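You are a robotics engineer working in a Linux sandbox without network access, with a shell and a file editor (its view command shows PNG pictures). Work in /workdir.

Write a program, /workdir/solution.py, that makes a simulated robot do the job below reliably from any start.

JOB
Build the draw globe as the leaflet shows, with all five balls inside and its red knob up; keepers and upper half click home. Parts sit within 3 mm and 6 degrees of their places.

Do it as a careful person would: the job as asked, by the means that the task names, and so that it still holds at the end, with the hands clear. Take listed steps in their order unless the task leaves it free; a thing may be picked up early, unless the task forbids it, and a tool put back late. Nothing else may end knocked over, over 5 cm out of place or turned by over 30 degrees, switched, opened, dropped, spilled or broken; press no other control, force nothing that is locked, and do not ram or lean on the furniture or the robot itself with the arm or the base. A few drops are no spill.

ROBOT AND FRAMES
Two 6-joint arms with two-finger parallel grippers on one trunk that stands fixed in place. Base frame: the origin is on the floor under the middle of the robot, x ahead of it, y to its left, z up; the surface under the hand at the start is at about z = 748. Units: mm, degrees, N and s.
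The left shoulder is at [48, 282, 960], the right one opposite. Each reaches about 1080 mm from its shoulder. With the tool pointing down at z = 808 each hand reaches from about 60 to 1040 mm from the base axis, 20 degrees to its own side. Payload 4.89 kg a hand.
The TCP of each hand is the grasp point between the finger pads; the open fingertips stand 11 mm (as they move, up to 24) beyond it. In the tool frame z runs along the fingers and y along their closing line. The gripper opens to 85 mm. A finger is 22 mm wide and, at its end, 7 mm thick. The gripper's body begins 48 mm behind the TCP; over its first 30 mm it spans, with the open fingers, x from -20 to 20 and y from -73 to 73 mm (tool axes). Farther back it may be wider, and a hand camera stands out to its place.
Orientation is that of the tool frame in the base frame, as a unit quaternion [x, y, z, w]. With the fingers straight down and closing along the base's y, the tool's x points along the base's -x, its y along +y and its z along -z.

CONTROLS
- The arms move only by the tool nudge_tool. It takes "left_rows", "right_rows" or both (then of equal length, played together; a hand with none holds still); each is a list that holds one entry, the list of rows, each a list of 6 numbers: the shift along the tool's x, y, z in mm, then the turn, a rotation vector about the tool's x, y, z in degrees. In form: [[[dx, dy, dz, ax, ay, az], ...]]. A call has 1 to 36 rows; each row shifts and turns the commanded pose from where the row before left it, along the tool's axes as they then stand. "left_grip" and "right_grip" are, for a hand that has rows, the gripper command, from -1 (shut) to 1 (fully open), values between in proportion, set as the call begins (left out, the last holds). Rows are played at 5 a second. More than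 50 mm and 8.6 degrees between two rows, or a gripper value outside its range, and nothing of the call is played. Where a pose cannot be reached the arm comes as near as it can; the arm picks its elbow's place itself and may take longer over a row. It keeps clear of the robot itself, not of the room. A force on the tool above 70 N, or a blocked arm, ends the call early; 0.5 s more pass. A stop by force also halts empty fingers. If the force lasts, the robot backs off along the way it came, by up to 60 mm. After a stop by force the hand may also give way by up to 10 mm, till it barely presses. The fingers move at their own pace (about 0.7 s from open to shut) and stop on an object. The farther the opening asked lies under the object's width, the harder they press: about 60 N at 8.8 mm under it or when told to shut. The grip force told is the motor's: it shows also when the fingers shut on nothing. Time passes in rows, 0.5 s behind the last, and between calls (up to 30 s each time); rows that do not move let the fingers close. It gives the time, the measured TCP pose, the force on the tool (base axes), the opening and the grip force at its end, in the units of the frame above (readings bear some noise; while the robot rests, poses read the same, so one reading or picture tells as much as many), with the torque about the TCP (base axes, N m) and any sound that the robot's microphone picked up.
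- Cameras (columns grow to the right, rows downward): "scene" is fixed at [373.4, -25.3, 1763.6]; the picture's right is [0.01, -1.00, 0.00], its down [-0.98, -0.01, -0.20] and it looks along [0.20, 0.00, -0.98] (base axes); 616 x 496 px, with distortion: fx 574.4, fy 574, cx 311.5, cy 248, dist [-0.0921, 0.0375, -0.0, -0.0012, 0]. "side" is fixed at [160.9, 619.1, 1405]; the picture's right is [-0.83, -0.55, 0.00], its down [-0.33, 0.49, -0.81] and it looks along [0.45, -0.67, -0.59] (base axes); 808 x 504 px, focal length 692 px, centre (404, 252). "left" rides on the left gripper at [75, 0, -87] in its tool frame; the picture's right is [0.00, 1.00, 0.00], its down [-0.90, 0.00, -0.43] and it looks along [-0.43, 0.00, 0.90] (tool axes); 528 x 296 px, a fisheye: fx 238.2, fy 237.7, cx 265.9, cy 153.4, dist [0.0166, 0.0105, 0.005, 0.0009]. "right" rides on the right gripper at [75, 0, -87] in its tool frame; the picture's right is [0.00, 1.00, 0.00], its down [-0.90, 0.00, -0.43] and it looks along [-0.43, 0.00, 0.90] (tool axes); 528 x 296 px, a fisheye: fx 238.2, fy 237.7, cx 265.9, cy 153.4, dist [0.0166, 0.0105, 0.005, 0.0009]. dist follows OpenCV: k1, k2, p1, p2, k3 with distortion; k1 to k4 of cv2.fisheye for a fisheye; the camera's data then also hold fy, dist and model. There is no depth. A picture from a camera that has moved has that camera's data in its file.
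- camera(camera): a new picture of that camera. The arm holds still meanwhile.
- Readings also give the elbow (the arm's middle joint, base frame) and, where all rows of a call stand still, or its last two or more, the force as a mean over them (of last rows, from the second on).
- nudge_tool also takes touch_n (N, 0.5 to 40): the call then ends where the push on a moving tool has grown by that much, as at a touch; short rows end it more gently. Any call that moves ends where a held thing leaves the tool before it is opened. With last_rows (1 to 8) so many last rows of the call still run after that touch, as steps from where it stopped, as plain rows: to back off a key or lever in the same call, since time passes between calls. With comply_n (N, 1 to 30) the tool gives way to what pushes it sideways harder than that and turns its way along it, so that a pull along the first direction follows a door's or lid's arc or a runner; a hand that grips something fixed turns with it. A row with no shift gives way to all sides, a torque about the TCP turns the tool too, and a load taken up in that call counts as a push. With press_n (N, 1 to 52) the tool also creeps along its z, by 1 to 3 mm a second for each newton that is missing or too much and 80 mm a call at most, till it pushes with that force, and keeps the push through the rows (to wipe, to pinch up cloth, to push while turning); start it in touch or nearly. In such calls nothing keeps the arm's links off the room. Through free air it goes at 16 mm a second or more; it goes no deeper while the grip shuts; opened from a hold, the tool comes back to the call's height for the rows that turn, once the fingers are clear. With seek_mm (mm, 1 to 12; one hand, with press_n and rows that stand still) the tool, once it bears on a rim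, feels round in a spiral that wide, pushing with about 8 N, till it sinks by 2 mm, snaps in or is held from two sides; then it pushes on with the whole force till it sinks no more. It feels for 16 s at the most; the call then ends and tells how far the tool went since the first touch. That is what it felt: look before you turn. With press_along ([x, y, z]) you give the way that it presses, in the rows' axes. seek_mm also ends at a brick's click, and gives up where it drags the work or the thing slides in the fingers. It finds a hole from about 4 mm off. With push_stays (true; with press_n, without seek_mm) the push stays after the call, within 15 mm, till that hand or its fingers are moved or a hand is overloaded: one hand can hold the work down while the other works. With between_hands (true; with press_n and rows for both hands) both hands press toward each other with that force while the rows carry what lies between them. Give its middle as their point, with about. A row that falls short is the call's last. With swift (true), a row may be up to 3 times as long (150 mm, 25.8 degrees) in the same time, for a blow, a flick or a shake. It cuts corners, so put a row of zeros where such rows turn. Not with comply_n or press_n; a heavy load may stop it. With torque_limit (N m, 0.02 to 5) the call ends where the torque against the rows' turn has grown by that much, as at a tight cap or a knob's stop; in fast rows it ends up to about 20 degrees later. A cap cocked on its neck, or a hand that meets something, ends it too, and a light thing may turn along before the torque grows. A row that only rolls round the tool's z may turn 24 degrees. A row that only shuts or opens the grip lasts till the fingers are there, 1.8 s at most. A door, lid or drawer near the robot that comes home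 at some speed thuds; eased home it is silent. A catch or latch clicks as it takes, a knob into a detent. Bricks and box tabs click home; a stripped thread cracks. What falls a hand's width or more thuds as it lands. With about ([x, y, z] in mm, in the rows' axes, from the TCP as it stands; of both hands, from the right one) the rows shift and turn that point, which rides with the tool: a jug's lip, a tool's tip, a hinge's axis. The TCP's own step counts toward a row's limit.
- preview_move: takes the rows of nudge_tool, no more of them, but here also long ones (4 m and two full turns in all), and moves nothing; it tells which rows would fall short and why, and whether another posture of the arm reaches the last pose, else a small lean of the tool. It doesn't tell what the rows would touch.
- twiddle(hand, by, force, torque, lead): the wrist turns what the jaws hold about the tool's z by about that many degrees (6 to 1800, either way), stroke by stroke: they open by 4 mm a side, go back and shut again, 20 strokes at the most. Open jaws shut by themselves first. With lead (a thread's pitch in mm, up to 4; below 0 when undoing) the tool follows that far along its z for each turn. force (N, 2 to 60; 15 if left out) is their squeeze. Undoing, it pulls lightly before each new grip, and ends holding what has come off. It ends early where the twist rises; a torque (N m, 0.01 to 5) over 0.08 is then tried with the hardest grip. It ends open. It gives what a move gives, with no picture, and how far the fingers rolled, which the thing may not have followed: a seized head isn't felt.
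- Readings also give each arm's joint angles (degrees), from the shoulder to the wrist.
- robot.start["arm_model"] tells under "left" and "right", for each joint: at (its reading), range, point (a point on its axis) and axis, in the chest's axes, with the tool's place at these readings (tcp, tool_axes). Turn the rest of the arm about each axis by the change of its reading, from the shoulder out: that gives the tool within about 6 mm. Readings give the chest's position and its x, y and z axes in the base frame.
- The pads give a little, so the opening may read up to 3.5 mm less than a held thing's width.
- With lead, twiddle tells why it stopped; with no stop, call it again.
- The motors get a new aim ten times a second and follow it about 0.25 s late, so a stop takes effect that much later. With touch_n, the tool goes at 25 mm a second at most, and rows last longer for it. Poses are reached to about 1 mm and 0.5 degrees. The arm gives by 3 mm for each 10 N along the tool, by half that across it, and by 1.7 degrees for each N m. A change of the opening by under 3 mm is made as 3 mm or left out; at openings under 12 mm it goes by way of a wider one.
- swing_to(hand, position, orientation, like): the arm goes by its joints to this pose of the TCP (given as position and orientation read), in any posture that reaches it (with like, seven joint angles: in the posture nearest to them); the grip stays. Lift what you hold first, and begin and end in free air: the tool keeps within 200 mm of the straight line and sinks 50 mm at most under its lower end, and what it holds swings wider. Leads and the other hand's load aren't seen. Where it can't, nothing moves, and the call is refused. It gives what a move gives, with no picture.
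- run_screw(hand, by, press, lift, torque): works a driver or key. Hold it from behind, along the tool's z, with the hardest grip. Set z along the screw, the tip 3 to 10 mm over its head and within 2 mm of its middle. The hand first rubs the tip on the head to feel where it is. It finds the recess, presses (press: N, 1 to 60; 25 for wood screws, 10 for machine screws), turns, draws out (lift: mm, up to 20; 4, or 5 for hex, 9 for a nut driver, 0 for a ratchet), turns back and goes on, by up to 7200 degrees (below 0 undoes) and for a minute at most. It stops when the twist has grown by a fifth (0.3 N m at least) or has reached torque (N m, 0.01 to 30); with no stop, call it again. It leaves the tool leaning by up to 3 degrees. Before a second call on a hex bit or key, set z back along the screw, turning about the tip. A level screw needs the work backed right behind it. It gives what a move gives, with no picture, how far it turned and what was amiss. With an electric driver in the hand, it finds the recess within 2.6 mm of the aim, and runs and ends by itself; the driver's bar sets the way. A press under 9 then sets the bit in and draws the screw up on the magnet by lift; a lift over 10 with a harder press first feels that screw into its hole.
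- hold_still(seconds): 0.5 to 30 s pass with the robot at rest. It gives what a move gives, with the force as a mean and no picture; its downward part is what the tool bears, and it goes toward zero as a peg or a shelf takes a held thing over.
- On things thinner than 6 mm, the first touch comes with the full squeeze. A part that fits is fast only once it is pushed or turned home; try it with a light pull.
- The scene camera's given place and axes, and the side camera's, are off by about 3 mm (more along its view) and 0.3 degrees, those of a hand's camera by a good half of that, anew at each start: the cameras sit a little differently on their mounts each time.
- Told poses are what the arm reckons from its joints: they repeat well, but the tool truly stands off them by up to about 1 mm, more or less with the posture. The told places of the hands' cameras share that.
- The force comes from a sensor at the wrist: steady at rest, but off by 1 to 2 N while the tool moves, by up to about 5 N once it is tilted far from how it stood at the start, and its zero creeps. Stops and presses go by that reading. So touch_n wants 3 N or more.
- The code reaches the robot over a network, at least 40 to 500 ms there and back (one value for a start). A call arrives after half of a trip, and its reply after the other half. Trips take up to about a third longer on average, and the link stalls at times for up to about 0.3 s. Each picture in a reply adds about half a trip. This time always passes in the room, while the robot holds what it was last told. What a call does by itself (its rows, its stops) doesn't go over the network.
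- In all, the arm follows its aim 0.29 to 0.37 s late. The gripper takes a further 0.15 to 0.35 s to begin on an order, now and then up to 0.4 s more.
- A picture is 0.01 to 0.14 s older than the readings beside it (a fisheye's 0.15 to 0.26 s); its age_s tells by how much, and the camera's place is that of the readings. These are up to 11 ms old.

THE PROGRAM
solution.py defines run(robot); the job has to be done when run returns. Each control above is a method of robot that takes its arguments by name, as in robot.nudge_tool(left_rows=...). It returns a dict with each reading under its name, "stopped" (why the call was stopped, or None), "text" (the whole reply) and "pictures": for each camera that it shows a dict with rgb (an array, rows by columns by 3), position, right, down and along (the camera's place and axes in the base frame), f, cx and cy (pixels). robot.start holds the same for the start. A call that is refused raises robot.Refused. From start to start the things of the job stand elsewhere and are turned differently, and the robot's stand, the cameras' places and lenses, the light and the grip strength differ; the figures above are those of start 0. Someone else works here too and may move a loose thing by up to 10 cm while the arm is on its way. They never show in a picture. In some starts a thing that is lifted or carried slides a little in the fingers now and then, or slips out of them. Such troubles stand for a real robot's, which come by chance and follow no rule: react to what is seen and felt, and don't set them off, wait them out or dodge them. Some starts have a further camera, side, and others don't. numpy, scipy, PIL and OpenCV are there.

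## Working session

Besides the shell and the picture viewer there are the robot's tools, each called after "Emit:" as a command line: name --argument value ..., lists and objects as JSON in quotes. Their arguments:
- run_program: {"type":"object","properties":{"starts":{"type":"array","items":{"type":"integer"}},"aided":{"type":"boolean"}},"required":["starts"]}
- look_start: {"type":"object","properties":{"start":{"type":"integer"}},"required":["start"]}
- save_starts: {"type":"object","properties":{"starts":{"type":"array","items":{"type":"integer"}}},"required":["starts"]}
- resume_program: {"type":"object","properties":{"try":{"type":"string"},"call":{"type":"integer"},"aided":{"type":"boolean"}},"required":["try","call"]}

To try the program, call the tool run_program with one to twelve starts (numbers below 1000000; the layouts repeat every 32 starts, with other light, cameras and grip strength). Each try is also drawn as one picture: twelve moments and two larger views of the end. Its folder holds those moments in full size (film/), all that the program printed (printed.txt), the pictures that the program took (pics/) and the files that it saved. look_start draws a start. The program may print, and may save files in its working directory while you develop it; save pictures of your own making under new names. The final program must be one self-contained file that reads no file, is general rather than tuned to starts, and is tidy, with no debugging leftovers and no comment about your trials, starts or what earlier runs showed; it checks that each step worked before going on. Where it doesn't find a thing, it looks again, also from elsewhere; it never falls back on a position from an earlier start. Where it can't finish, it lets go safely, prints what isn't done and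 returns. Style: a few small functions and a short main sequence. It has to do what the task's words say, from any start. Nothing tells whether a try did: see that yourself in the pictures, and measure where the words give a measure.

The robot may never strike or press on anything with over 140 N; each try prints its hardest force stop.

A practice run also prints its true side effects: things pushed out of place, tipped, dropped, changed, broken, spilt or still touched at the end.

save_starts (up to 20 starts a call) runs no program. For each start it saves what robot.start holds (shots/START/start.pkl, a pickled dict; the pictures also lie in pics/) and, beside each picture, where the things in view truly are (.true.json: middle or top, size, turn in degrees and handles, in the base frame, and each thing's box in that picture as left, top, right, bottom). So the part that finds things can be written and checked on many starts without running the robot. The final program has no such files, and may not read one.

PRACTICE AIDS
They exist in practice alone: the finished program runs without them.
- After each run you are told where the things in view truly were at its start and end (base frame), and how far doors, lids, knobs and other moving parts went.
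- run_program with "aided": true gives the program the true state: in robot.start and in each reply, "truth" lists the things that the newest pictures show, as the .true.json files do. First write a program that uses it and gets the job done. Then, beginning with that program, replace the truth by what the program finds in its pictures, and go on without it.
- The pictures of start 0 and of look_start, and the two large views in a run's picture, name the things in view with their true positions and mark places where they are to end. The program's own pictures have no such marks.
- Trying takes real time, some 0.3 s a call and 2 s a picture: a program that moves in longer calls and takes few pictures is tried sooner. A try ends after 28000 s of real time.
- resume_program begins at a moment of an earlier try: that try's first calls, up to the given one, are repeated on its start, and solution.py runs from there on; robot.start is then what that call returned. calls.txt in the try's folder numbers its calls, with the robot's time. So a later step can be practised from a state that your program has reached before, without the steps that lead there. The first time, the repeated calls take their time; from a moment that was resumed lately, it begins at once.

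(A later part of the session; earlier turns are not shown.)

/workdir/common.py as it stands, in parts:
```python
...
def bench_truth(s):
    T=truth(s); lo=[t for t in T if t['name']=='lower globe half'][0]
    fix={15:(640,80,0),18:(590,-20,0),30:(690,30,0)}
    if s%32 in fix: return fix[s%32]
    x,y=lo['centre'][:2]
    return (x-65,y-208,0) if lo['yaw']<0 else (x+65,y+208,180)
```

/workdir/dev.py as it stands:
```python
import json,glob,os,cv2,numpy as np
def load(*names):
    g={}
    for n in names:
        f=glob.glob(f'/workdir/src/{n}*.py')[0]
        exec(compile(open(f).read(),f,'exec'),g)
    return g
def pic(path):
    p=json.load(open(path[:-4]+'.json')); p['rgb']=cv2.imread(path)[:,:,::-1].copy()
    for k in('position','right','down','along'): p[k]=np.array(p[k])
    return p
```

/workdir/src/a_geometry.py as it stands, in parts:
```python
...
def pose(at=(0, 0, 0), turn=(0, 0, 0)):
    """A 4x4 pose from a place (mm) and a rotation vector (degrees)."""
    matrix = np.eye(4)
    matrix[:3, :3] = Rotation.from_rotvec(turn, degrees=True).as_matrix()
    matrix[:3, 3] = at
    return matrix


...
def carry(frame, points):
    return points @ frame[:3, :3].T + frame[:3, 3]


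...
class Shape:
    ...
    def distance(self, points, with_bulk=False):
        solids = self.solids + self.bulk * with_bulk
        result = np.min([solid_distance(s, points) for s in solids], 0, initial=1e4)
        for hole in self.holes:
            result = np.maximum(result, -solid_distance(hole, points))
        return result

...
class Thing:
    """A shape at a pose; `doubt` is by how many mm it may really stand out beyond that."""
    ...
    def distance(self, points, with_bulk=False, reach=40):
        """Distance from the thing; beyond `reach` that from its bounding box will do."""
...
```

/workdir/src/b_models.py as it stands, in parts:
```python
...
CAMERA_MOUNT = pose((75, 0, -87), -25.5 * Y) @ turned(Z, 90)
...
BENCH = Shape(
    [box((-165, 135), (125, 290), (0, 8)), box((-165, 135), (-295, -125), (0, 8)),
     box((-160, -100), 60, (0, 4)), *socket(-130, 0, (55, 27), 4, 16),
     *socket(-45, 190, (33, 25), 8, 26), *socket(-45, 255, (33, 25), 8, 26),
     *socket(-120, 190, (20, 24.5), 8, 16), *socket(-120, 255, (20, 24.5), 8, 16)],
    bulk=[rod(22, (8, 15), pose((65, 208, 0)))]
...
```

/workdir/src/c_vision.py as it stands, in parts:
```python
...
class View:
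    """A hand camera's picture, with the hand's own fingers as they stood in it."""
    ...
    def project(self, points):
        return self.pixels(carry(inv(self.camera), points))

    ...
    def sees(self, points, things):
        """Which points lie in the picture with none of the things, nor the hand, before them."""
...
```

Emit:
run_program --starts '[1,3,5,8,9,14,15,16,17,21,24,27]' --aided true

```text
start 1: the program ran to its end; ended at 66 s after 30 calls; force stops 0; side effects: none; picture: runs/016_start1/film.png
truly, at the start (base frame, mm): draw globe base middle [627.0, -23.0, 752.0], turned -92.0 degrees; forked upright middle [514.0, 329.0, 780.0], turned -92.0 degrees; forked upright middle [462.0, 174.0, 799.0], turned 114.0 degrees; lower globe half middle [705.0, 188.0, 779.0], turned -90.0 degrees; number ball middle [470.0, -120.0, 747.0], turned 157.0 degrees; number ball middle [454.0, -291.0, 747.0], turned 35.0 degrees; number ball middle [619.0, -160.0, 755.0], turned -151.0 degrees; number ball middle [439.0, 63.0, 747.0], turned 176.0 degrees; number ball middle [504.0, 49.0, 747.0], turned -70.0 degrees; hand wheel middle [526.0, -109.0, 761.0], turned -117.0 degrees; axle keeper middle [574.0, 265.0, 756.0], turned 49.0 degrees; axle keeper middle [747.0, 13.0, 748.0], turned 139.0 degrees; upper globe half middle [595.0, -261.0, 785.0], turned -177.0 degrees; folded blue t-shirt middle [606.0, 458.0, 791.0], turned -90.0 degrees; folded blue t-shirt middle [608.0, 465.0, 771.0], turned -89.0 degrees; draw globe leaflet middle [888.0, -8.0, 873.0], turned -90.0 degrees
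truly, at the end (base frame, mm): draw globe base middle [627.0, -23.0, 752.0], turned -92.0 degrees; forked upright middle [514.0, 329.0, 780.0], turned -92.0 degrees; forked upright middle [462.0, 174.0, 799.0], turned 114.0 degrees; lower globe half middle [705.0, 188.0, 779.0], turned -90.0 degrees; number ball middle [470.0, -120.0, 747.0], turned 157.0 degrees; number ball middle [454.0, -291.0, 747.0], turned 35.0 degrees; number ball middle [619.0, -160.0, 755.0], turned -151.0 degrees; number ball middle [439.0, 63.0, 747.0], turned 176.0 degrees; number ball middle [504.0, 49.0, 747.0], turned -70.0 degrees; hand wheel middle [526.0, -109.0, 761.0], turned -117.0 degrees; axle keeper middle [574.0, 265.0, 756.0], turned 49.0 degrees; axle keeper middle [747.0, 13.0, 748.0], turned 139.0 degrees; upper globe half middle [595.0, -261.0, 785.0], turned -177.0 degrees; draw globe leaflet middle [888.0, -8.0, 873.0], turned -90.0 degrees; thumb nut middle [510.0, -505.0, 756.0], turned -90.0 degrees; bridge bar middle [510.0, -675.0, 754.0], turned -90.0 degrees

start 3: the program ran to its end; ended at 74 s after 30 calls; force stops 0; side effects: none; picture: runs/016_start3/film.png
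truly, at the start (base frame, mm): draw globe base middle [707.0, 14.0, 752.0], turned -8.0 degrees; forked upright middle [666.0, 366.0, 799.0], turned -96.0 degrees; forked upright middle [555.0, -38.0, 799.0], turned -163.0 degrees; lower globe half middle [755.0, 238.0, 779.0], turned -90.0 degrees; number ball middle [691.0, -273.0, 747.0], turned -33.0 degrees; number ball middle [597.0, -11.0, 747.0], turned -174.0 degrees; number ball middle [616.0, -207.0, 763.0], turned 179.0 degrees; number ball middle [521.0, 128.0, 747.0], turned 127.0 degrees; number ball middle [563.0, -219.0, 755.0], turned -9.0 degrees; hand wheel middle [503.0, -134.0, 761.0], turned -165.0 degrees; axle keeper middle [569.0, 362.0, 748.0], turned 70.0 degrees; axle keeper middle [507.0, 78.0, 748.0], turned -107.0 degrees; upper globe half middle [711.0, -187.0, 785.0], turned 176.0 degrees; batter funnel middle [755.0, -415.0, 800.0], turned -90.0 degrees; thumb nut middle [560.0, -380.0, 756.0], turned -90.0 degrees; drip catcher middle [630.0, -380.0, 761.0], turned -90.0 degrees
truly, at the end (base frame, mm): draw globe base middle [707.0, 14.0, 752.0], turned -8.0 degrees; forked upright middle [666.0, 366.0, 799.0], turned -96.0 degrees; forked upright middle [555.0, -38.0, 799.0], turned -163.0 degrees; lower globe half middle [755.0, 238.0, 779.0], turned -90.0 degrees; number ball middle [691.0, -273.0, 747.0], turned -33.0 degrees; number ball middle [597.0, -11.0, 747.0], turned -174.0 degrees; number ball middle [616.0, -207.0, 763.0], turned 179.0 degrees; number ball middle [521.0, 128.0, 747.0], turned 127.0 degrees; number ball middle [563.0, -219.0, 755.0], turned -9.0 degrees; hand wheel middle [503.0, -134.0, 761.0], turned -165.0 degrees; axle keeper middle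 [569.0, 362.0, 748.0], turned 70.0 degrees; axle keeper middle [507.0, 78.0, 748.0], turned -107.0 degrees; upper globe half middle [711.0, -187.0, 785.0], turned 176.0 degrees; draw globe leaflet middle [941.0, 30.0, 873.0], turned -90.0 degrees; bridge bar middle [560.0, -625.0, 754.0], turned -90.0 degrees; thumb nut middle [560.0, -455.0, 756.0], turned -90.0 degrees

start 5: the program ran to its end; ended at 52 s after 30 calls; force stops 0; side effects: none; picture: runs/016_start5/film.png
truly, at the start (base frame, mm): draw globe base middle [690.0, -70.0, 752.0], turned -90.0 degrees; forked upright middle [634.0, 79.0, 807.0], turned 93.0 degrees; forked upright middle [586.0, -136.0, 799.0], turned -51.0 degrees; lower globe half middle [755.0, 138.0, 779.0], turned -90.0 degrees; number ball middle [618.0, 139.0, 755.0], turned -169.0 degrees; number ball middle [598.0, -415.0, 747.0], turned -4.0 degrees; number ball middle [591.0, -17.0, 747.0], turned 62.0 degrees; number ball middle [496.0, -119.0, 747.0], turned 139.0 degrees; number ball middle [488.0, -250.0, 747.0], turned 162.0 degrees; hand wheel middle [656.0, 258.0, 761.0], turned 66.0 degrees; axle keeper middle [534.0, 245.0, 748.0], turned 76.0 degrees; axle keeper middle [574.0, 96.0, 756.0], turned -89.0 degrees; upper globe half middle [682.0, -279.0, 785.0], turned -91.0 degrees; folded blue t-shirt middle [656.0, 408.0, 791.0], turned -90.0 degrees; folded blue t-shirt middle [658.0, 415.0, 771.0], turned -89.0 degrees; folded blue t-shirt middle [646.0, 409.0, 750.0], turned -91.0 degrees
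truly, at the end (base frame, mm): draw globe base middle [690.0, -70.0, 752.0], turned -90.0 degrees; forked upright middle [634.0, 79.0, 807.0], turned 93.0 degrees; forked upright middle [586.0, -136.0, 799.0], turned -51.0 degrees; lower globe half middle [755.0, 138.0, 779.0], turned -90.0 degrees; number ball middle [618.0, 139.0, 755.0], turned -169.0 degrees; number ball middle [598.0, -415.0, 747.0], turned -4.0 degrees; number ball middle [591.0, -17.0, 747.0], turned 62.0 degrees; number ball middle [496.0, -119.0, 747.0], turned 139.0 degrees; number ball middle [488.0, -250.0, 747.0], turned 162.0 degrees; hand wheel middle [656.0, 258.0, 761.0], turned 66.0 degrees; axle keeper middle [534.0, 245.0, 748.0], turned 76.0 degrees; axle keeper middle [574.0, 96.0, 756.0], turned -89.0 degrees; upper globe half middle [682.0, -279.0, 785.0], turned -91.0 degrees; draw globe leaflet middle [938.0, -50.0, 873.0], turned -90.0 degrees; thumb nut middle [560.0, -555.0, 756.0], turned -90.0 degrees; thumb nut middle [560.0, -480.0, 756.0], turned -90.0 degrees

start 8: the program ran to its end; ended at 57 s after 30 calls; force stops 0; side effects: none; picture: runs/016_start8/film.png
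truly, at the start (base frame, mm): draw globe base middle [690.0, 30.0, 752.0], turned -90.0 degrees; forked upright middle [654.0, 187.0, 807.0], turned 34.0 degrees; forked upright middle [594.0, 105.0, 799.0], turned 130.0 degrees; lower globe half middle [755.0, 238.0, 779.0], turned -90.0 degrees; number ball middle [588.0, -62.0, 747.0], turned -112.0 degrees; number ball middle [539.0, 113.0, 747.0], turned 35.0 degrees; number ball middle [497.0, -295.0, 747.0], turned 155.0 degrees; number ball middle [806.0, -16.0, 747.0], turned 38.0 degrees; number ball middle [506.0, -252.0, 747.0], turned 122.0 degrees; hand wheel middle [803.0, -49.0, 761.0], turned 87.0 degrees; axle keeper middle [507.0, -36.0, 748.0], turned 47.0 degrees; axle keeper middle [556.0, -73.0, 750.0], turned 62.0 degrees; upper globe half middle [720.0, -210.0, 785.0], turned 129.0 degrees; batter funnel middle [755.0, -415.0, 800.0], turned -90.0 degrees; drip catcher middle [630.0, -380.0, 761.0], turned -90.0 degrees; thumb nut middle [560.0, -380.0, 756.0], turned -90.0 degrees
truly, at the end (base frame, mm): draw globe base middle [690.0, 30.0, 752.0], turned -90.0 degrees; forked upright middle [654.0, 187.0, 807.0], turned 34.0 degrees; forked upright middle [594.0, 105.0, 799.0], turned 130.0 degrees; lower globe half middle [755.0, 238.0, 779.0], turned -90.0 degrees; number ball middle [588.0, -62.0, 747.0], turned -112.0 degrees; number ball middle [539.0, 113.0, 747.0], turned 35.0 degrees; number ball middle [497.0, -295.0, 747.0], turned 155.0 degrees; number ball middle [806.0, -16.0, 747.0], turned 38.0 degrees; number ball middle [506.0, -252.0, 747.0], turned 122.0 degrees; hand wheel middle [803.0, -49.0, 761.0], turned 87.0 degrees; axle keeper middle [507.0, -36.0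, 748.0], turned 47.0 degrees; axle keeper middle [556.0, -73.0, 750.0], turned 62.0 degrees; upper globe half middle [720.0, -210.0, 785.0], turned 129.0 degrees; draw globe leaflet middle [941.0, 16.0, 873.0], turned -90.0 degrees; bridge bar middle [560.0, -625.0, 754.0], turned -90.0 degrees; thumb nut middle [560.0, -455.0, 756.0], turned -90.0 degrees

start 9: the program ran to its end; ended at 62 s after 30 calls; force stops 0; side effects: none; picture: runs/016_start9/film.png
truly, at the start (base frame, mm): draw globe base middle [590.0, 30.0, 752.0], turned -90.0 degrees; forked upright middle [681.0, 46.0, 799.0], turned 134.0 degrees; forked upright middle [473.0, 109.0, 799.0], turned 153.0 degrees; lower globe half middle [655.0, 238.0, 779.0], turned -90.0 degrees; number ball middle [456.0, 7.0, 751.0], turned -124.0 degrees; number ball middle [396.0, 7.0, 747.0], turned -113.0 degrees; number ball middle [719.0, -30.0, 747.0], turned -52.0 degrees; number ball middle [549.0, -289.0, 747.0], turned -102.0 degrees; number ball middle [421.0, -277.0, 747.0], turned -30.0 degrees; hand wheel middle [434.0, -52.0, 761.0], turned -103.0 degrees; axle keeper middle [762.0, 287.0, 748.0], turned 157.0 degrees; axle keeper middle [422.0, 224.0, 755.0], turned -180.0 degrees; upper globe half middle [583.0, -161.0, 785.0], turned -11.0 degrees; folded blue t-shirt middle [556.0, 508.0, 791.0], turned -90.0 degrees; folded blue t-shirt middle [558.0, 515.0, 771.0], turned -89.0 degrees; batter funnel middle [655.0, -415.0, 800.0], turned -90.0 degrees
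truly, at the end (base frame, mm): draw globe base middle [590.0, 30.0, 752.0], turned -90.0 degrees; forked upright middle [681.0, 46.0, 799.0], turned 134.0 degrees; forked upright middle [473.0, 109.0, 799.0], turned 153.0 degrees; lower globe half middle [655.0, 238.0, 779.0], turned -90.0 degrees; number ball middle [456.0, 7.0, 751.0], turned -124.0 degrees; number ball middle [396.0, 7.0, 747.0], turned -113.0 degrees; number ball middle [719.0, -30.0, 747.0], turned -52.0 degrees; number ball middle [549.0, -289.0, 747.0], turned -102.0 degrees; number ball middle [421.0, -277.0, 747.0], turned -30.0 degrees; hand wheel middle [434.0, -52.0, 761.0], turned -103.0 degrees; axle keeper middle [762.0, 287.0, 748.0], turned 157.0 degrees; axle keeper middle [422.0, 224.0, 755.0], turned -180.0 degrees; upper globe half middle [583.0, -161.0, 785.0], turned -11.0 degrees; draw globe leaflet middle [841.0, 30.0, 873.0], turned -90.0 degrees; bridge bar middle [460.0, -625.0, 754.0], turned -90.0 degrees; thumb nut middle [460.0, -455.0, 756.0], turned -90.0 degrees

start 14: the program ran to its end; ended at 60 s after 30 calls; force stops 0; side effects: none; picture: runs/016_start14/film.png
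truly, at the start (base frame, mm): draw globe base middle [715.0, -23.0, 752.0], turned 95.0 degrees; forked upright middle [781.0, -371.0, 778.0], turned -91.0 degrees; forked upright middle [832.0, -258.0, 807.0], turned 150.0 degrees; lower globe half middle [645.0, -238.0, 779.0], turned 90.0 degrees; number ball middle [558.0, 244.0, 747.0], turned -56.0 degrees; number ball middle [772.0, 126.0, 755.0], turned 77.0 degrees; number ball middle [674.0, 114.0, 755.0], turned 56.0 degrees; number ball middle [863.0, 257.0, 755.0], turned 172.0 degrees; number ball middle [907.0, 185.0, 747.0], turned -79.0 degrees; hand wheel middle [868.0, -133.0, 761.0], turned -162.0 degrees; axle keeper middle [741.0, -363.0, 748.0], turned 92.0 degrees; axle keeper middle [855.0, 52.0, 748.0], turned -96.0 degrees; upper globe half middle [640.0, 195.0, 785.0], turned 90.0 degrees; batter funnel middle [645.0, 415.0, 800.0], turned 90.0 degrees; drip catcher middle [770.0, 380.0, 761.0], turned 90.0 degrees; folded blue t-shirt middle [744.0, -508.0, 791.0], turned 90.0 degrees
truly, at the end (base frame, mm): draw globe base middle [715.0, -23.0, 752.0], turned 95.0 degrees; forked upright middle [781.0, -371.0, 778.0], turned -91.0 degrees; forked upright middle [832.0, -258.0, 807.0], turned 150.0 degrees; lower globe half middle [645.0, -238.0, 779.0], turned 90.0 degrees; number ball middle [558.0, 244.0, 747.0], turned -56.0 degrees; number ball middle [772.0, 126.0, 755.0], turned 77.0 degrees; number ball middle [674.0, 114.0, 755.0], turned 56.0 degrees; number ball middle [863.0, 257.0, 755.0], turned 172.0 degrees; number ball middle [907.0, 185.0, 747.0], turned -79.0 degrees; hand wheel middle [868.0, -133.0, 761.0], turned -162.0 degrees; axle keeper middle [741.0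, -363.0, 748.0], turned 92.0 degrees; axle keeper middle [855.0, 52.0, 748.0], turned -96.0 degrees; upper globe half middle [640.0, 195.0, 785.0], turned 90.0 degrees; draw globe leaflet middle [459.0, -30.0, 873.0], turned 90.0 degrees; folded blue t-shirt middle [744.0, -508.0, 791.0], turned 90.0 degrees; folded blue t-shirt middle [742.0, -515.0, 771.0], turned 91.0 degrees

start 15: the program ran to its end; ended at 63 s after 30 calls; force stops 0; side effects: none; picture: runs/016_start15/film.png
truly, at the start (base frame, mm): draw globe base middle [640.0, 80.0, 752.0], turned -90.0 degrees; forked upright middle [546.0, 390.0, 799.0], turned 145.0 degrees; forked upright middle [475.0, 151.0, 799.0], turned 78.0 degrees; lower globe half middle [640.0, 278.0, 780.0], turned 11.0 degrees; number ball middle [502.0, 231.0, 755.0], turned -7.0 degrees; number ball middle [547.0, 41.0, 747.0], turned 94.0 degrees; number ball middle [515.0, -247.0, 747.0], turned 67.0 degrees; number ball middle [492.0, -150.0, 755.0], turned -25.0 degrees; number ball middle [719.0, -19.0, 747.0], turned 109.0 degrees; hand wheel middle [742.0, 46.0, 761.0], turned 99.0 degrees; axle keeper middle [462.0, 345.0, 748.0], turned 171.0 degrees; axle keeper middle [716.0, 392.0, 748.0], turned 56.0 degrees; upper globe half middle [664.0, -139.0, 785.0], turned 110.0 degrees; batter funnel middle [705.0, -365.0, 800.0], turned -90.0 degrees; drip catcher middle [580.0, -330.0, 761.0], turned -90.0 degrees; thumb nut middle [510.0, -330.0, 756.0], turned -90.0 degrees
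truly, at the end (base frame, mm): draw globe base middle [640.0, 80.0, 752.0], turned -90.0 degrees; forked upright middle [546.0, 390.0, 799.0], turned 145.0 degrees; forked upright middle [475.0, 151.0, 799.0], turned 78.0 degrees; lower globe half middle [640.0, 278.0, 780.0], turned 11.0 degrees; number ball middle [502.0, 231.0, 755.0], turned -7.0 degrees; number ball middle [547.0, 41.0, 747.0], turned 94.0 degrees; number ball middle [515.0, -247.0, 747.0], turned 67.0 degrees; number ball middle [492.0, -150.0, 755.0], turned -25.0 degrees; number ball middle [719.0, -19.0, 747.0], turned 109.0 degrees; hand wheel middle [742.0, 46.0, 761.0], turned 99.0 degrees; axle keeper middle [462.0, 345.0, 748.0], turned 171.0 degrees; axle keeper middle [716.0, 392.0, 748.0], turned 56.0 degrees; upper globe half middle [664.0, -139.0, 785.0], turned 110.0 degrees; draw globe leaflet middle [891.0, 102.0, 873.0], turned -90.0 degrees; bridge bar middle [510.0, -575.0, 754.0], turned -90.0 degrees; thumb nut middle [510.0, -405.0, 756.0], turned -90.0 degrees

start 16: the program ran to its end; ended at 61 s after 30 calls; force stops 0; side effects: none; picture: runs/016_start16/film.png
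truly, at the start (base frame, mm): draw globe base middle [667.0, -26.0, 752.0], turned -90.0 degrees; forked upright middle [839.0, -108.0, 799.0], turned -167.0 degrees; forked upright middle [871.0, 52.0, 799.0], turned 92.0 degrees; lower globe half middle [645.0, -238.0, 779.0], turned 90.0 degrees; number ball middle [814.0, 288.0, 747.0], turned -82.0 degrees; number ball middle [758.0, 45.0, 747.0], turned 71.0 degrees; number ball middle [826.0, 32.0, 747.0], turned 51.0 degrees; number ball middle [912.0, -75.0, 747.0], turned -165.0 degrees; number ball middle [590.0, 275.0, 747.0], turned -38.0 degrees; hand wheel middle [898.0, 2.0, 761.0], turned -145.0 degrees; axle keeper middle [782.0, 2.0, 748.0], turned -45.0 degrees; axle keeper middle [784.0, -60.0, 748.0], turned 22.0 degrees; upper globe half middle [685.0, 202.0, 785.0], turned 1.0 degrees; draw globe leaflet middle [461.0, 7.0, 873.0], turned 90.0 degrees; folded blue t-shirt middle [744.0, -508.0, 791.0], turned 90.0 degrees; batter funnel middle [645.0, 415.0, 800.0], turned 90.0 degrees
truly, at the end (base frame, mm): draw globe base middle [667.0, -26.0, 752.0], turned -90.0 degrees; forked upright middle [839.0, -108.0, 799.0], turned -167.0 degrees; forked upright middle [871.0, 52.0, 799.0], turned 92.0 degrees; lower globe half middle [645.0, -238.0, 779.0], turned 90.0 degrees; number ball middle [814.0, 288.0, 747.0], turned -82.0 degrees; number ball middle [758.0, 45.0, 747.0], turned 71.0 degrees; number ball middle [826.0, 32.0, 747.0], turned 51.0 degrees; number ball middle [912.0, -75.0, 747.0], turned -165.0 degrees; number ball middle [590.0, 275.0, 747.0], turned -38.0 degrees; hand wheel middle [898.0, 2.0, 761.0], turned -145.0 degrees; axle keeper middle [782.0, 2.0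, 748.0], turned -45.0 degrees; axle keeper middle [784.0, -60.0, 748.0], turned 22.0 degrees; upper globe half middle [685.0, 202.0, 785.0], turned 1.0 degrees; draw globe leaflet middle [461.0, 7.0, 873.0], turned 90.0 degrees; folded blue t-shirt middle [744.0, -508.0, 791.0], turned 90.0 degrees; drip catcher middle [770.0, 380.0, 761.0], turned 90.0 degrees

start 17: the program ran to its end; ended at 60 s after 30 calls; force stops 0; side effects: none; picture: runs/016_start17/film.png
truly, at the start (base frame, mm): draw globe base middle [668.0, -7.0, 752.0], turned 173.0 degrees; forked upright middle [526.0, 36.0, 756.0], turned 90.0 degrees; forked upright middle [484.0, -91.0, 799.0], turned 86.0 degrees; lower globe half middle [705.0, 188.0, 779.0], turned -90.0 degrees; number ball middle [570.0, -203.0, 762.0], turned -6.0 degrees; number ball middle [528.0, -369.0, 747.0], turned -36.0 degrees; number ball middle [515.0, -230.0, 762.0], turned -14.0 degrees; number ball middle [541.0, 196.0, 755.0], turned 5.0 degrees; number ball middle [439.0, -195.0, 747.0], turned -10.0 degrees; hand wheel middle [480.0, 51.0, 748.0], turned 89.0 degrees; axle keeper middle [461.0, 221.0, 748.0], turned 33.0 degrees; axle keeper middle [618.0, 101.0, 755.0], turned -90.0 degrees; upper globe half middle [660.0, -256.0, 785.0], turned 75.0 degrees; batter funnel middle [705.0, -465.0, 800.0], turned -90.0 degrees; drip catcher middle [580.0, -430.0, 761.0], turned -90.0 degrees; thumb nut middle [510.0, -430.0, 756.0], turned -90.0 degrees
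truly, at the end (base frame, mm): draw globe base middle [668.0, -7.0, 752.0], turned 173.0 degrees; forked upright middle [526.0, 36.0, 756.0], turned 90.0 degrees; forked upright middle [484.0, -91.0, 799.0], turned 86.0 degrees; lower globe half middle [705.0, 188.0, 779.0], turned -90.0 degrees; number ball middle [570.0, -203.0, 762.0], turned -6.0 degrees; number ball middle [528.0, -369.0, 747.0], turned -36.0 degrees; number ball middle [515.0, -230.0, 762.0], turned -14.0 degrees; number ball middle [541.0, 196.0, 755.0], turned 5.0 degrees; number ball middle [439.0, -195.0, 747.0], turned -10.0 degrees; hand wheel middle [480.0, 51.0, 748.0], turned 89.0 degrees; axle keeper middle [461.0, 221.0, 748.0], turned 33.0 degrees; axle keeper middle [618.0, 101.0, 755.0], turned -90.0 degrees; upper globe half middle [660.0, -256.0, 785.0], turned 75.0 degrees; draw globe leaflet middle [891.0, -20.0, 873.0], turned -90.0 degrees; thumb nut middle [510.0, -505.0, 756.0], turned -90.0 degrees; drip catcher middle [580.0, -430.0, 761.0], turned -90.0 degrees

start 21: the program ran to its end; ended at 53 s after 30 calls; force stops 0; side effects: none; picture: runs/016_start21/film.png
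truly, at the start (base frame, mm): draw globe base middle [690.0, -20.0, 752.0], turned -90.0 degrees; forked upright middle [791.0, 36.0, 799.0], turned 37.0 degrees; forked upright middle [582.0, -109.0, 799.0], turned -2.0 degrees; lower globe half middle [755.0, 188.0, 779.0], turned -90.0 degrees; number ball middle [735.0, -171.0, 755.0], turned 27.0 degrees; number ball middle [551.0, 3.0, 751.0], turned 163.0 degrees; number ball middle [809.0, -84.0, 747.0], turned -149.0 degrees; number ball middle [786.0, -173.0, 755.0], turned 116.0 degrees; number ball middle [608.0, -347.0, 747.0], turned 64.0 degrees; hand wheel middle [495.0, -70.0, 748.0], turned -139.0 degrees; axle keeper middle [529.0, 69.0, 748.0], turned -167.0 degrees; axle keeper middle [542.0, 194.0, 756.0], turned 96.0 degrees; upper globe half middle [773.0, -295.0, 785.0], turned 88.0 degrees; thumb nut middle [560.0, -430.0, 756.0], turned -90.0 degrees; drip catcher middle [630.0, -430.0, 761.0], turned -90.0 degrees; batter funnel middle [755.0, -465.0, 800.0], turned -90.0 degrees
truly, at the end (base frame, mm): draw globe base middle [690.0, -20.0, 752.0], turned -90.0 degrees; forked upright middle [791.0, 36.0, 799.0], turned 37.0 degrees; forked upright middle [582.0, -109.0, 799.0], turned -2.0 degrees; lower globe half middle [755.0, 188.0, 779.0], turned -90.0 degrees; number ball middle [735.0, -171.0, 755.0], turned 27.0 degrees; number ball middle [551.0, 3.0, 751.0], turned 163.0 degrees; number ball middle [809.0, -84.0, 747.0], turned -149.0 degrees; number ball middle [786.0, -173.0, 755.0], turned 116.0 degrees; number ball middle [608.0, -347.0, 747.0], turned 64.0 degrees; hand wheel middle [495.0, -70.0, 748.0], turned -139.0 degrees; axle keeper middle [529.0, 69.0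, 748.0], turned -167.0 degrees; axle keeper middle [542.0, 194.0, 756.0], turned 96.0 degrees; upper globe half middle [773.0, -295.0, 785.0], turned 88.0 degrees; draw globe leaflet middle [941.0, -20.0, 873.0], turned -90.0 degrees; thumb nut middle [560.0, -505.0, 756.0], turned -90.0 degrees; bridge bar middle [560.0, -675.0, 754.0], turned -90.0 degrees

start 24: the program ran to its end; ended at 55 s after 30 calls; force stops 0; side effects: none; picture: runs/016_start24/film.png
truly, at the start (base frame, mm): draw globe base middle [648.0, 128.0, 752.0], turned -89.0 degrees; forked upright middle [740.0, 189.0, 799.0], turned -34.0 degrees; forked upright middle [606.0, 451.0, 799.0], turned -103.0 degrees; lower globe half middle [705.0, 338.0, 779.0], turned -90.0 degrees; number ball middle [520.0, 129.0, 751.0], turned -168.0 degrees; number ball middle [449.0, 117.0, 747.0], turned 98.0 degrees; number ball middle [555.0, -61.0, 755.0], turned -108.0 degrees; number ball middle [503.0, -71.0, 755.0], turned -55.0 degrees; number ball middle [522.0, 189.0, 747.0], turned -24.0 degrees; hand wheel middle [540.0, 46.0, 761.0], turned 105.0 degrees; axle keeper middle [471.0, 217.0, 748.0], turned -109.0 degrees; axle keeper middle [563.0, 235.0, 750.0], turned -90.0 degrees; upper globe half middle [657.0, -57.0, 785.0], turned 71.0 degrees; folded blue t-shirt middle [606.0, 608.0, 791.0], turned -90.0 degrees; folded blue t-shirt middle [608.0, 615.0, 771.0], turned -89.0 degrees; folded blue t-shirt middle [596.0, 609.0, 750.0], turned -91.0 degrees
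truly, at the end (base frame, mm): draw globe base middle [648.0, 128.0, 752.0], turned -89.0 degrees; forked upright middle [740.0, 189.0, 799.0], turned -34.0 degrees; forked upright middle [606.0, 451.0, 799.0], turned -103.0 degrees; lower globe half middle [705.0, 338.0, 779.0], turned -90.0 degrees; number ball middle [520.0, 129.0, 751.0], turned -168.0 degrees; number ball middle [449.0, 117.0, 747.0], turned 98.0 degrees; number ball middle [555.0, -61.0, 755.0], turned -108.0 degrees; number ball middle [503.0, -71.0, 755.0], turned -55.0 degrees; number ball middle [522.0, 189.0, 747.0], turned -24.0 degrees; hand wheel middle [540.0, 46.0, 761.0], turned 105.0 degrees; axle keeper middle [471.0, 217.0, 748.0], turned -109.0 degrees; axle keeper middle [563.0, 235.0, 750.0], turned -90.0 degrees; upper globe half middle [657.0, -57.0, 785.0], turned 71.0 degrees; draw globe leaflet middle [890.0, 119.0, 873.0], turned -90.0 degrees; bridge bar middle [510.0, -525.0, 754.0], turned -90.0 degrees; dispenser base middle [640.0, -525.0, 759.0], turned -90.0 degrees

start 27: the program ran to its end; ended at 54 s after 30 calls; force stops 0; side effects: none; picture: runs/016_start27/film.png
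truly, at the start (base frame, mm): draw globe base middle [690.0, 130.0, 752.0], turned -90.0 degrees; forked upright middle [806.0, 153.0, 799.0], turned 48.0 degrees; forked upright middle [587.0, 363.0, 807.0], turned 81.0 degrees; lower globe half middle [755.0, 338.0, 779.0], turned -90.0 degrees; number ball middle [811.0, 33.0, 747.0], turned 152.0 degrees; number ball middle [501.0, 254.0, 747.0], turned 38.0 degrees; number ball middle [598.0, 167.0, 747.0], turned 46.0 degrees; number ball middle [625.0, -85.0, 755.0], turned -86.0 degrees; number ball middle [516.0, -86.0, 747.0], turned 135.0 degrees; hand wheel middle [537.0, 57.0, 761.0], turned -124.0 degrees; axle keeper middle [595.0, 44.0, 748.0], turned -109.0 degrees; axle keeper middle [662.0, 432.0, 753.0], turned 90.0 degrees; upper globe half middle [730.0, -135.0, 785.0], turned -68.0 degrees; batter funnel middle [755.0, -315.0, 800.0], turned -90.0 degrees; drip catcher middle [630.0, -280.0, 761.0], turned -90.0 degrees; thumb nut middle [560.0, -280.0, 756.0], turned -90.0 degrees
truly, at the end (base frame, mm): draw globe base middle [690.0, 130.0, 752.0], turned -90.0 degrees; forked upright middle [806.0, 153.0, 799.0], turned 48.0 degrees; forked upright middle [587.0, 363.0, 807.0], turned 81.0 degrees; lower globe half middle [755.0, 338.0, 779.0], turned -90.0 degrees; number ball middle [811.0, 33.0, 747.0], turned 152.0 degrees; number ball middle [501.0, 254.0, 747.0], turned 38.0 degrees; number ball middle [598.0, 167.0, 747.0], turned 46.0 degrees; number ball middle [625.0, -85.0, 755.0], turned -86.0 degrees; number ball middle [516.0, -86.0, 747.0], turned 135.0 degrees; hand wheel middle [537.0, 57.0, 761.0], turned -124.0 degrees; axle keeper middle [595.0, 44.0, 748.0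], turned -109.0 degrees; axle keeper middle [662.0, 432.0, 753.0], turned 90.0 degrees; upper globe half middle [730.0, -135.0, 785.0], turned -68.0 degrees; draw globe leaflet middle [941.0, 130.0, 873.0], turned -90.0 degrees; bridge bar middle [560.0, -525.0, 754.0], turned -90.0 degrees; thumb nut middle [560.0, -355.0, 756.0], turned -90.0 degrees
```

```bash
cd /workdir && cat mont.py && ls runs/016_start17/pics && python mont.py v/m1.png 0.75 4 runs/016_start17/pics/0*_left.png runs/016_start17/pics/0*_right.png
```

```text
import sys,cv2,numpy as np,glob
out,scale,cols=sys.argv[1],float(sys.argv[2]),int(sys.argv[3])
T=[]
for f in sys.argv[4:]:
    im=cv2.imread(f); im=cv2.resize(im,None,fx=scale,fy=scale,interpolation=cv2.INTER_CUBIC if scale>1 else cv2.INTER_AREA)
    cv2.putText(im,f.split('/')[-1][:-4],(4,16),0,0.5,(0,200,0),2); T.append(im)
h=max(t.shape[0] for t in T); w=max(t.shape[1] for t in T)
T=[np.pad(t,((0,h-t.shape[0]),(0,w-t.shape[1]),(0,0))) for t in T]
while len(T)%cols: T.append(np.zeros_like(T[0]))
cv2.imwrite(out,np.vstack([np.hstack(T[i:i+cols]) for i in range(0,len(T),cols)]),[1,93])
000_left.json
000_left.png
000_right.json
000_right.png
000_scene.json
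000_scene.png
000_side.json
000_side.png
002_left.json
002_left.png
005_right.json
005_right.png
009_right.json
009_right.png
011_right.json
011_right.png
014_right.json
014_right.png
016_right.json
016_right.png
019_right.json
019_right.png
022_right.json
022_right.png
026_left.json
026_left.png
028_left.json
028_left.png
031_left.json
031_left.png
033_left.json
033_left.png
036_left.json
036_left.png
039_left.json
039_left.png
```

View /workdir/v/m1.png

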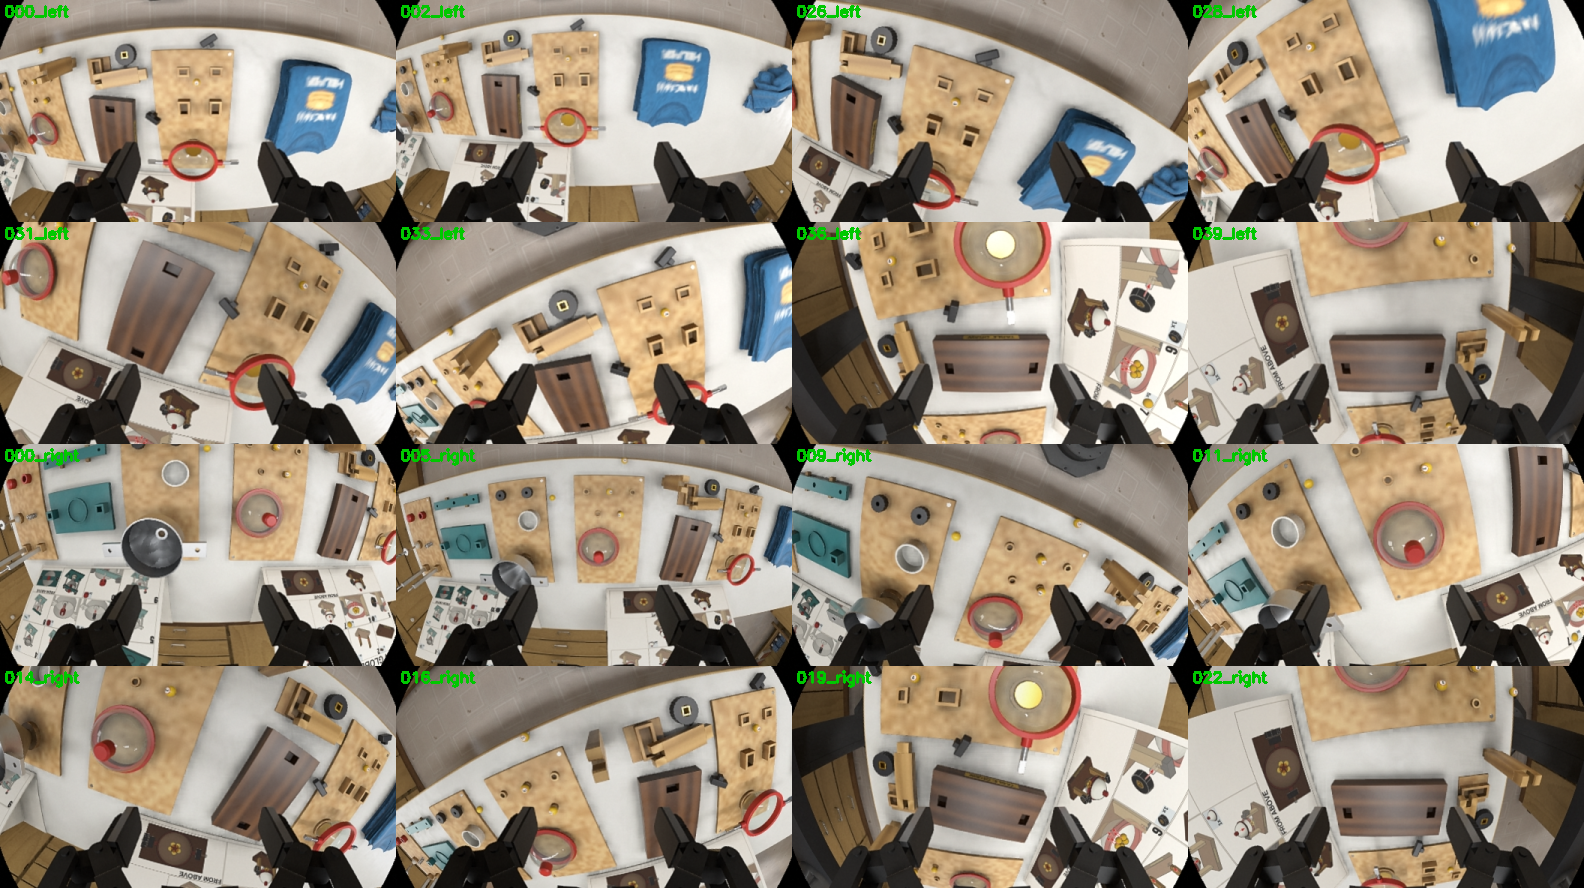

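```bash
cd /workdir && python mont.py v/m1.png 1.5 2 runs/016_start17/pics/009_right.png runs/016_start17/pics/016_right.png runs/016_start17/pics/031_left.png runs/016_start17/pics/036_left.png
```

```text
(no output)
```

View /workdir/v/m1.png

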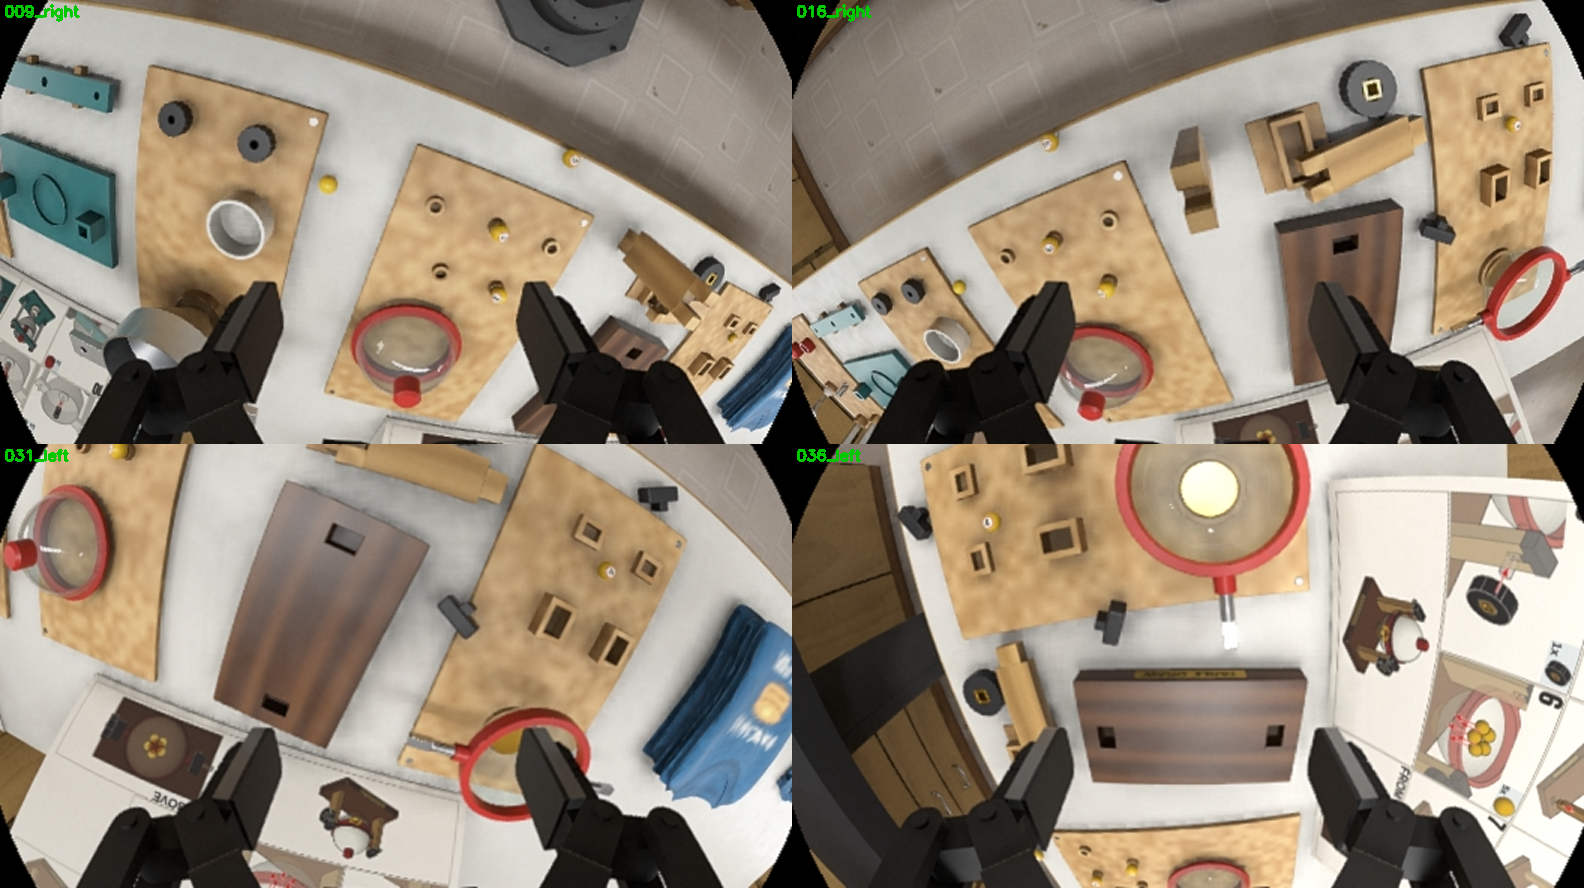

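```bash
cd /workdir && cat > sv.py <<'E'
import pickle,numpy as np,cv2,common,glob
SETS=[1,3,5,8,9,14,15,16,17,21,24,27]
def log(s): return pickle.load(open(glob.glob(f'/workdir/runs/*_start{s}/log.pkl')[-1],'rb'))
E
cat > t3.py <<'E'
from dev import *; from sv import *
g=load('a_','b_','c_'); globals().update(g)
np.set_printoptions(precision=2,suppress=True,linewidth=220)
for s in SETS:
    bx,by,byaw=common.bench_truth(s); B=pose((bx,by,740),byaw*Z)
    P=carry(B,np.array([(x,y,0.) for x in range(-200,140,10) for y in range(-380,360,10)]))
    P=P[Thing(BENCH,B).distance(P)>10]
    T=carry(B,np.array([(x,y,8.) for x in range(-160,130,10) for y in list(range(-290,-130,10))+list(range(130,285,10))]))
    out={'left':[],'right':[]}
    for tag,n,p,gap in log(s):
        v=View(p,CAMERA_MOUNT,gap); r=[]
        for Q in P,T:
            q=v.project(Q[v.sees(Q,[])]).round().astype(int); c=np.median(v.rgb[q[:,1],q[:,0]],0); r+=[c[1],np.log(c[0]/c[1]),np.log(c[1]/c[2])]
        out[n].append(r)
    for n in out:
        a=np.array(out[n]); print(s,n[0],'table',a[:,0].round().astype(int),np.median(a[:,1:3],0),a[:,1:3].std(0),'tray',a[:,3].round().astype(int),np.median(a[:,4:6]-a[:,1:3],0))
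E
python t3.py
```

```text
1 l table [217 214 189 171 217 203 179] [0.04 0.04] [0.01 0.  ] tray [178 181 161 144 177 172 152] [0.17 0.29]
1 r table [245 245 174 197 220 226 152] [0.06 0.02] [0.02 0.01] tray [207 206 166 182 187 194 126] [0.16 0.28]
3 l table [209 210 193 201 222 156 190] [0.07 0.06] [0.01 0.  ] tray [170 175 172 161 186 162 162] [0.18 0.29]
3 r table [249 234 197 199 244 155 196] [0.04 0.06] [0.03 0.01] tray [208 191 189 172 201 163 172] [0.18 0.28]
5 l table [223 198 194 180 217 195 187] [0.01 0.09] [0.01 0.01] tray [181 162 156 146 174 157 157] [0.18 0.3 ]
5 r table [205 201 177 165 207 196 171] [0.02 0.08] [0.01 0.  ] tray [166 157 162 138 164 151 136] [0.19 0.3 ]
8 l table [200 202 187 207 215 205 186] [0.03 0.04] [0.01 0.01] tray [167 173 174 166 175 165 157] [0.17 0.29]
8 r table [253 239 179 204 219 211 163] [0.09 0.07] [0.04 0.02] tray [216 189 170 167 189 175 157] [0.17 0.29]
9 l table [213 238 204 214 229 195 176] [-0.02  0.01] [0.01 0.01] tray [175 198 175 169 190 161 155] [0.17 0.28]
9 r table [218 219 185 185 208 210 175] [-0.04  0.01] [0.02 0.01] tray [179 170 173 155 169 170 160] [0.17 0.27]
14 l table [197 161 203 176 173 168 187] [0.06 0.1 ] [0.01 0.  ] tray [162 138 158 147 142 134 154] [0.17 0.33]
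14 r table [187 188 186 191 178 171 169] [0.06 0.1 ] [0.01 0.01] tray [148 156 143 143 149 140 136] [0.17 0.31]
15 l table [216 205 187 170 209 215 195] [0.01 0.04] [0.01 0.  ] tray [173 181 165 143 174 175 162] [0.17 0.27]
15 r table [216 220 170 191 206 182 198] [0.03 0.06] [0.02 0.  ] tray [180 173 168 169 175 154 167] [0.17 0.28]
16 l table [177 173 173 170 179 147 153] [0.08 0.07] [0.03 0.02] tray [147 141 151 148 153 142 134] [0.17 0.3 ]
16 r table [198 187 183 175 175 134 171] [0.03 0.09] [0.03 0.01] tray [164 153 152 141 146 126 154] [0.18 0.3 ]
17 l table [202 195 186 184 216 163 147] [0.03 0.04] [0.02 0.01] tray [166 166 170 150 186 163 153] [0.16 0.28]
17 r table [192 204 167 174 195 140 145] [0.03 0.04] [0.03 0.06] tray [158 168 172 151 163 156 151] [0.15 0.28]
21 l table [232 209 206 191 227 194 155] [0.04 0.06] [0.02 0.01] tray [194 175 177 155 188 167 143] [0.17 0.28]
21 r table [253 238 191 218 239 237 173] [-0.06 -0.  ] [0.03 0.01] tray [219 197 197 190 205 208 161] [0.15 0.29]
24 l table [213 201 194 192 207 197 193] [0.05 0.04] [0.01 0.  ] tray [175 171 169 158 175 164 169] [0.18 0.29]
24 r table [231 222 183 207 222 213 163] [0.07 0.07] [0.03 0.01] tray [191 180 183 176 185 178 141] [0.18 0.29]
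27 l table [185 181 177 185 199 185 157] [0.09 0.11] [0.01 0.01] tray [153 148 150 152 164 157 140] [0.18 0.31]
27 r table [189 183 140 164 163 163 144] [0.06 0.11] [0.02 0.02] tray [159 146 139 148 137 139 136] [0.18 0.31]
```

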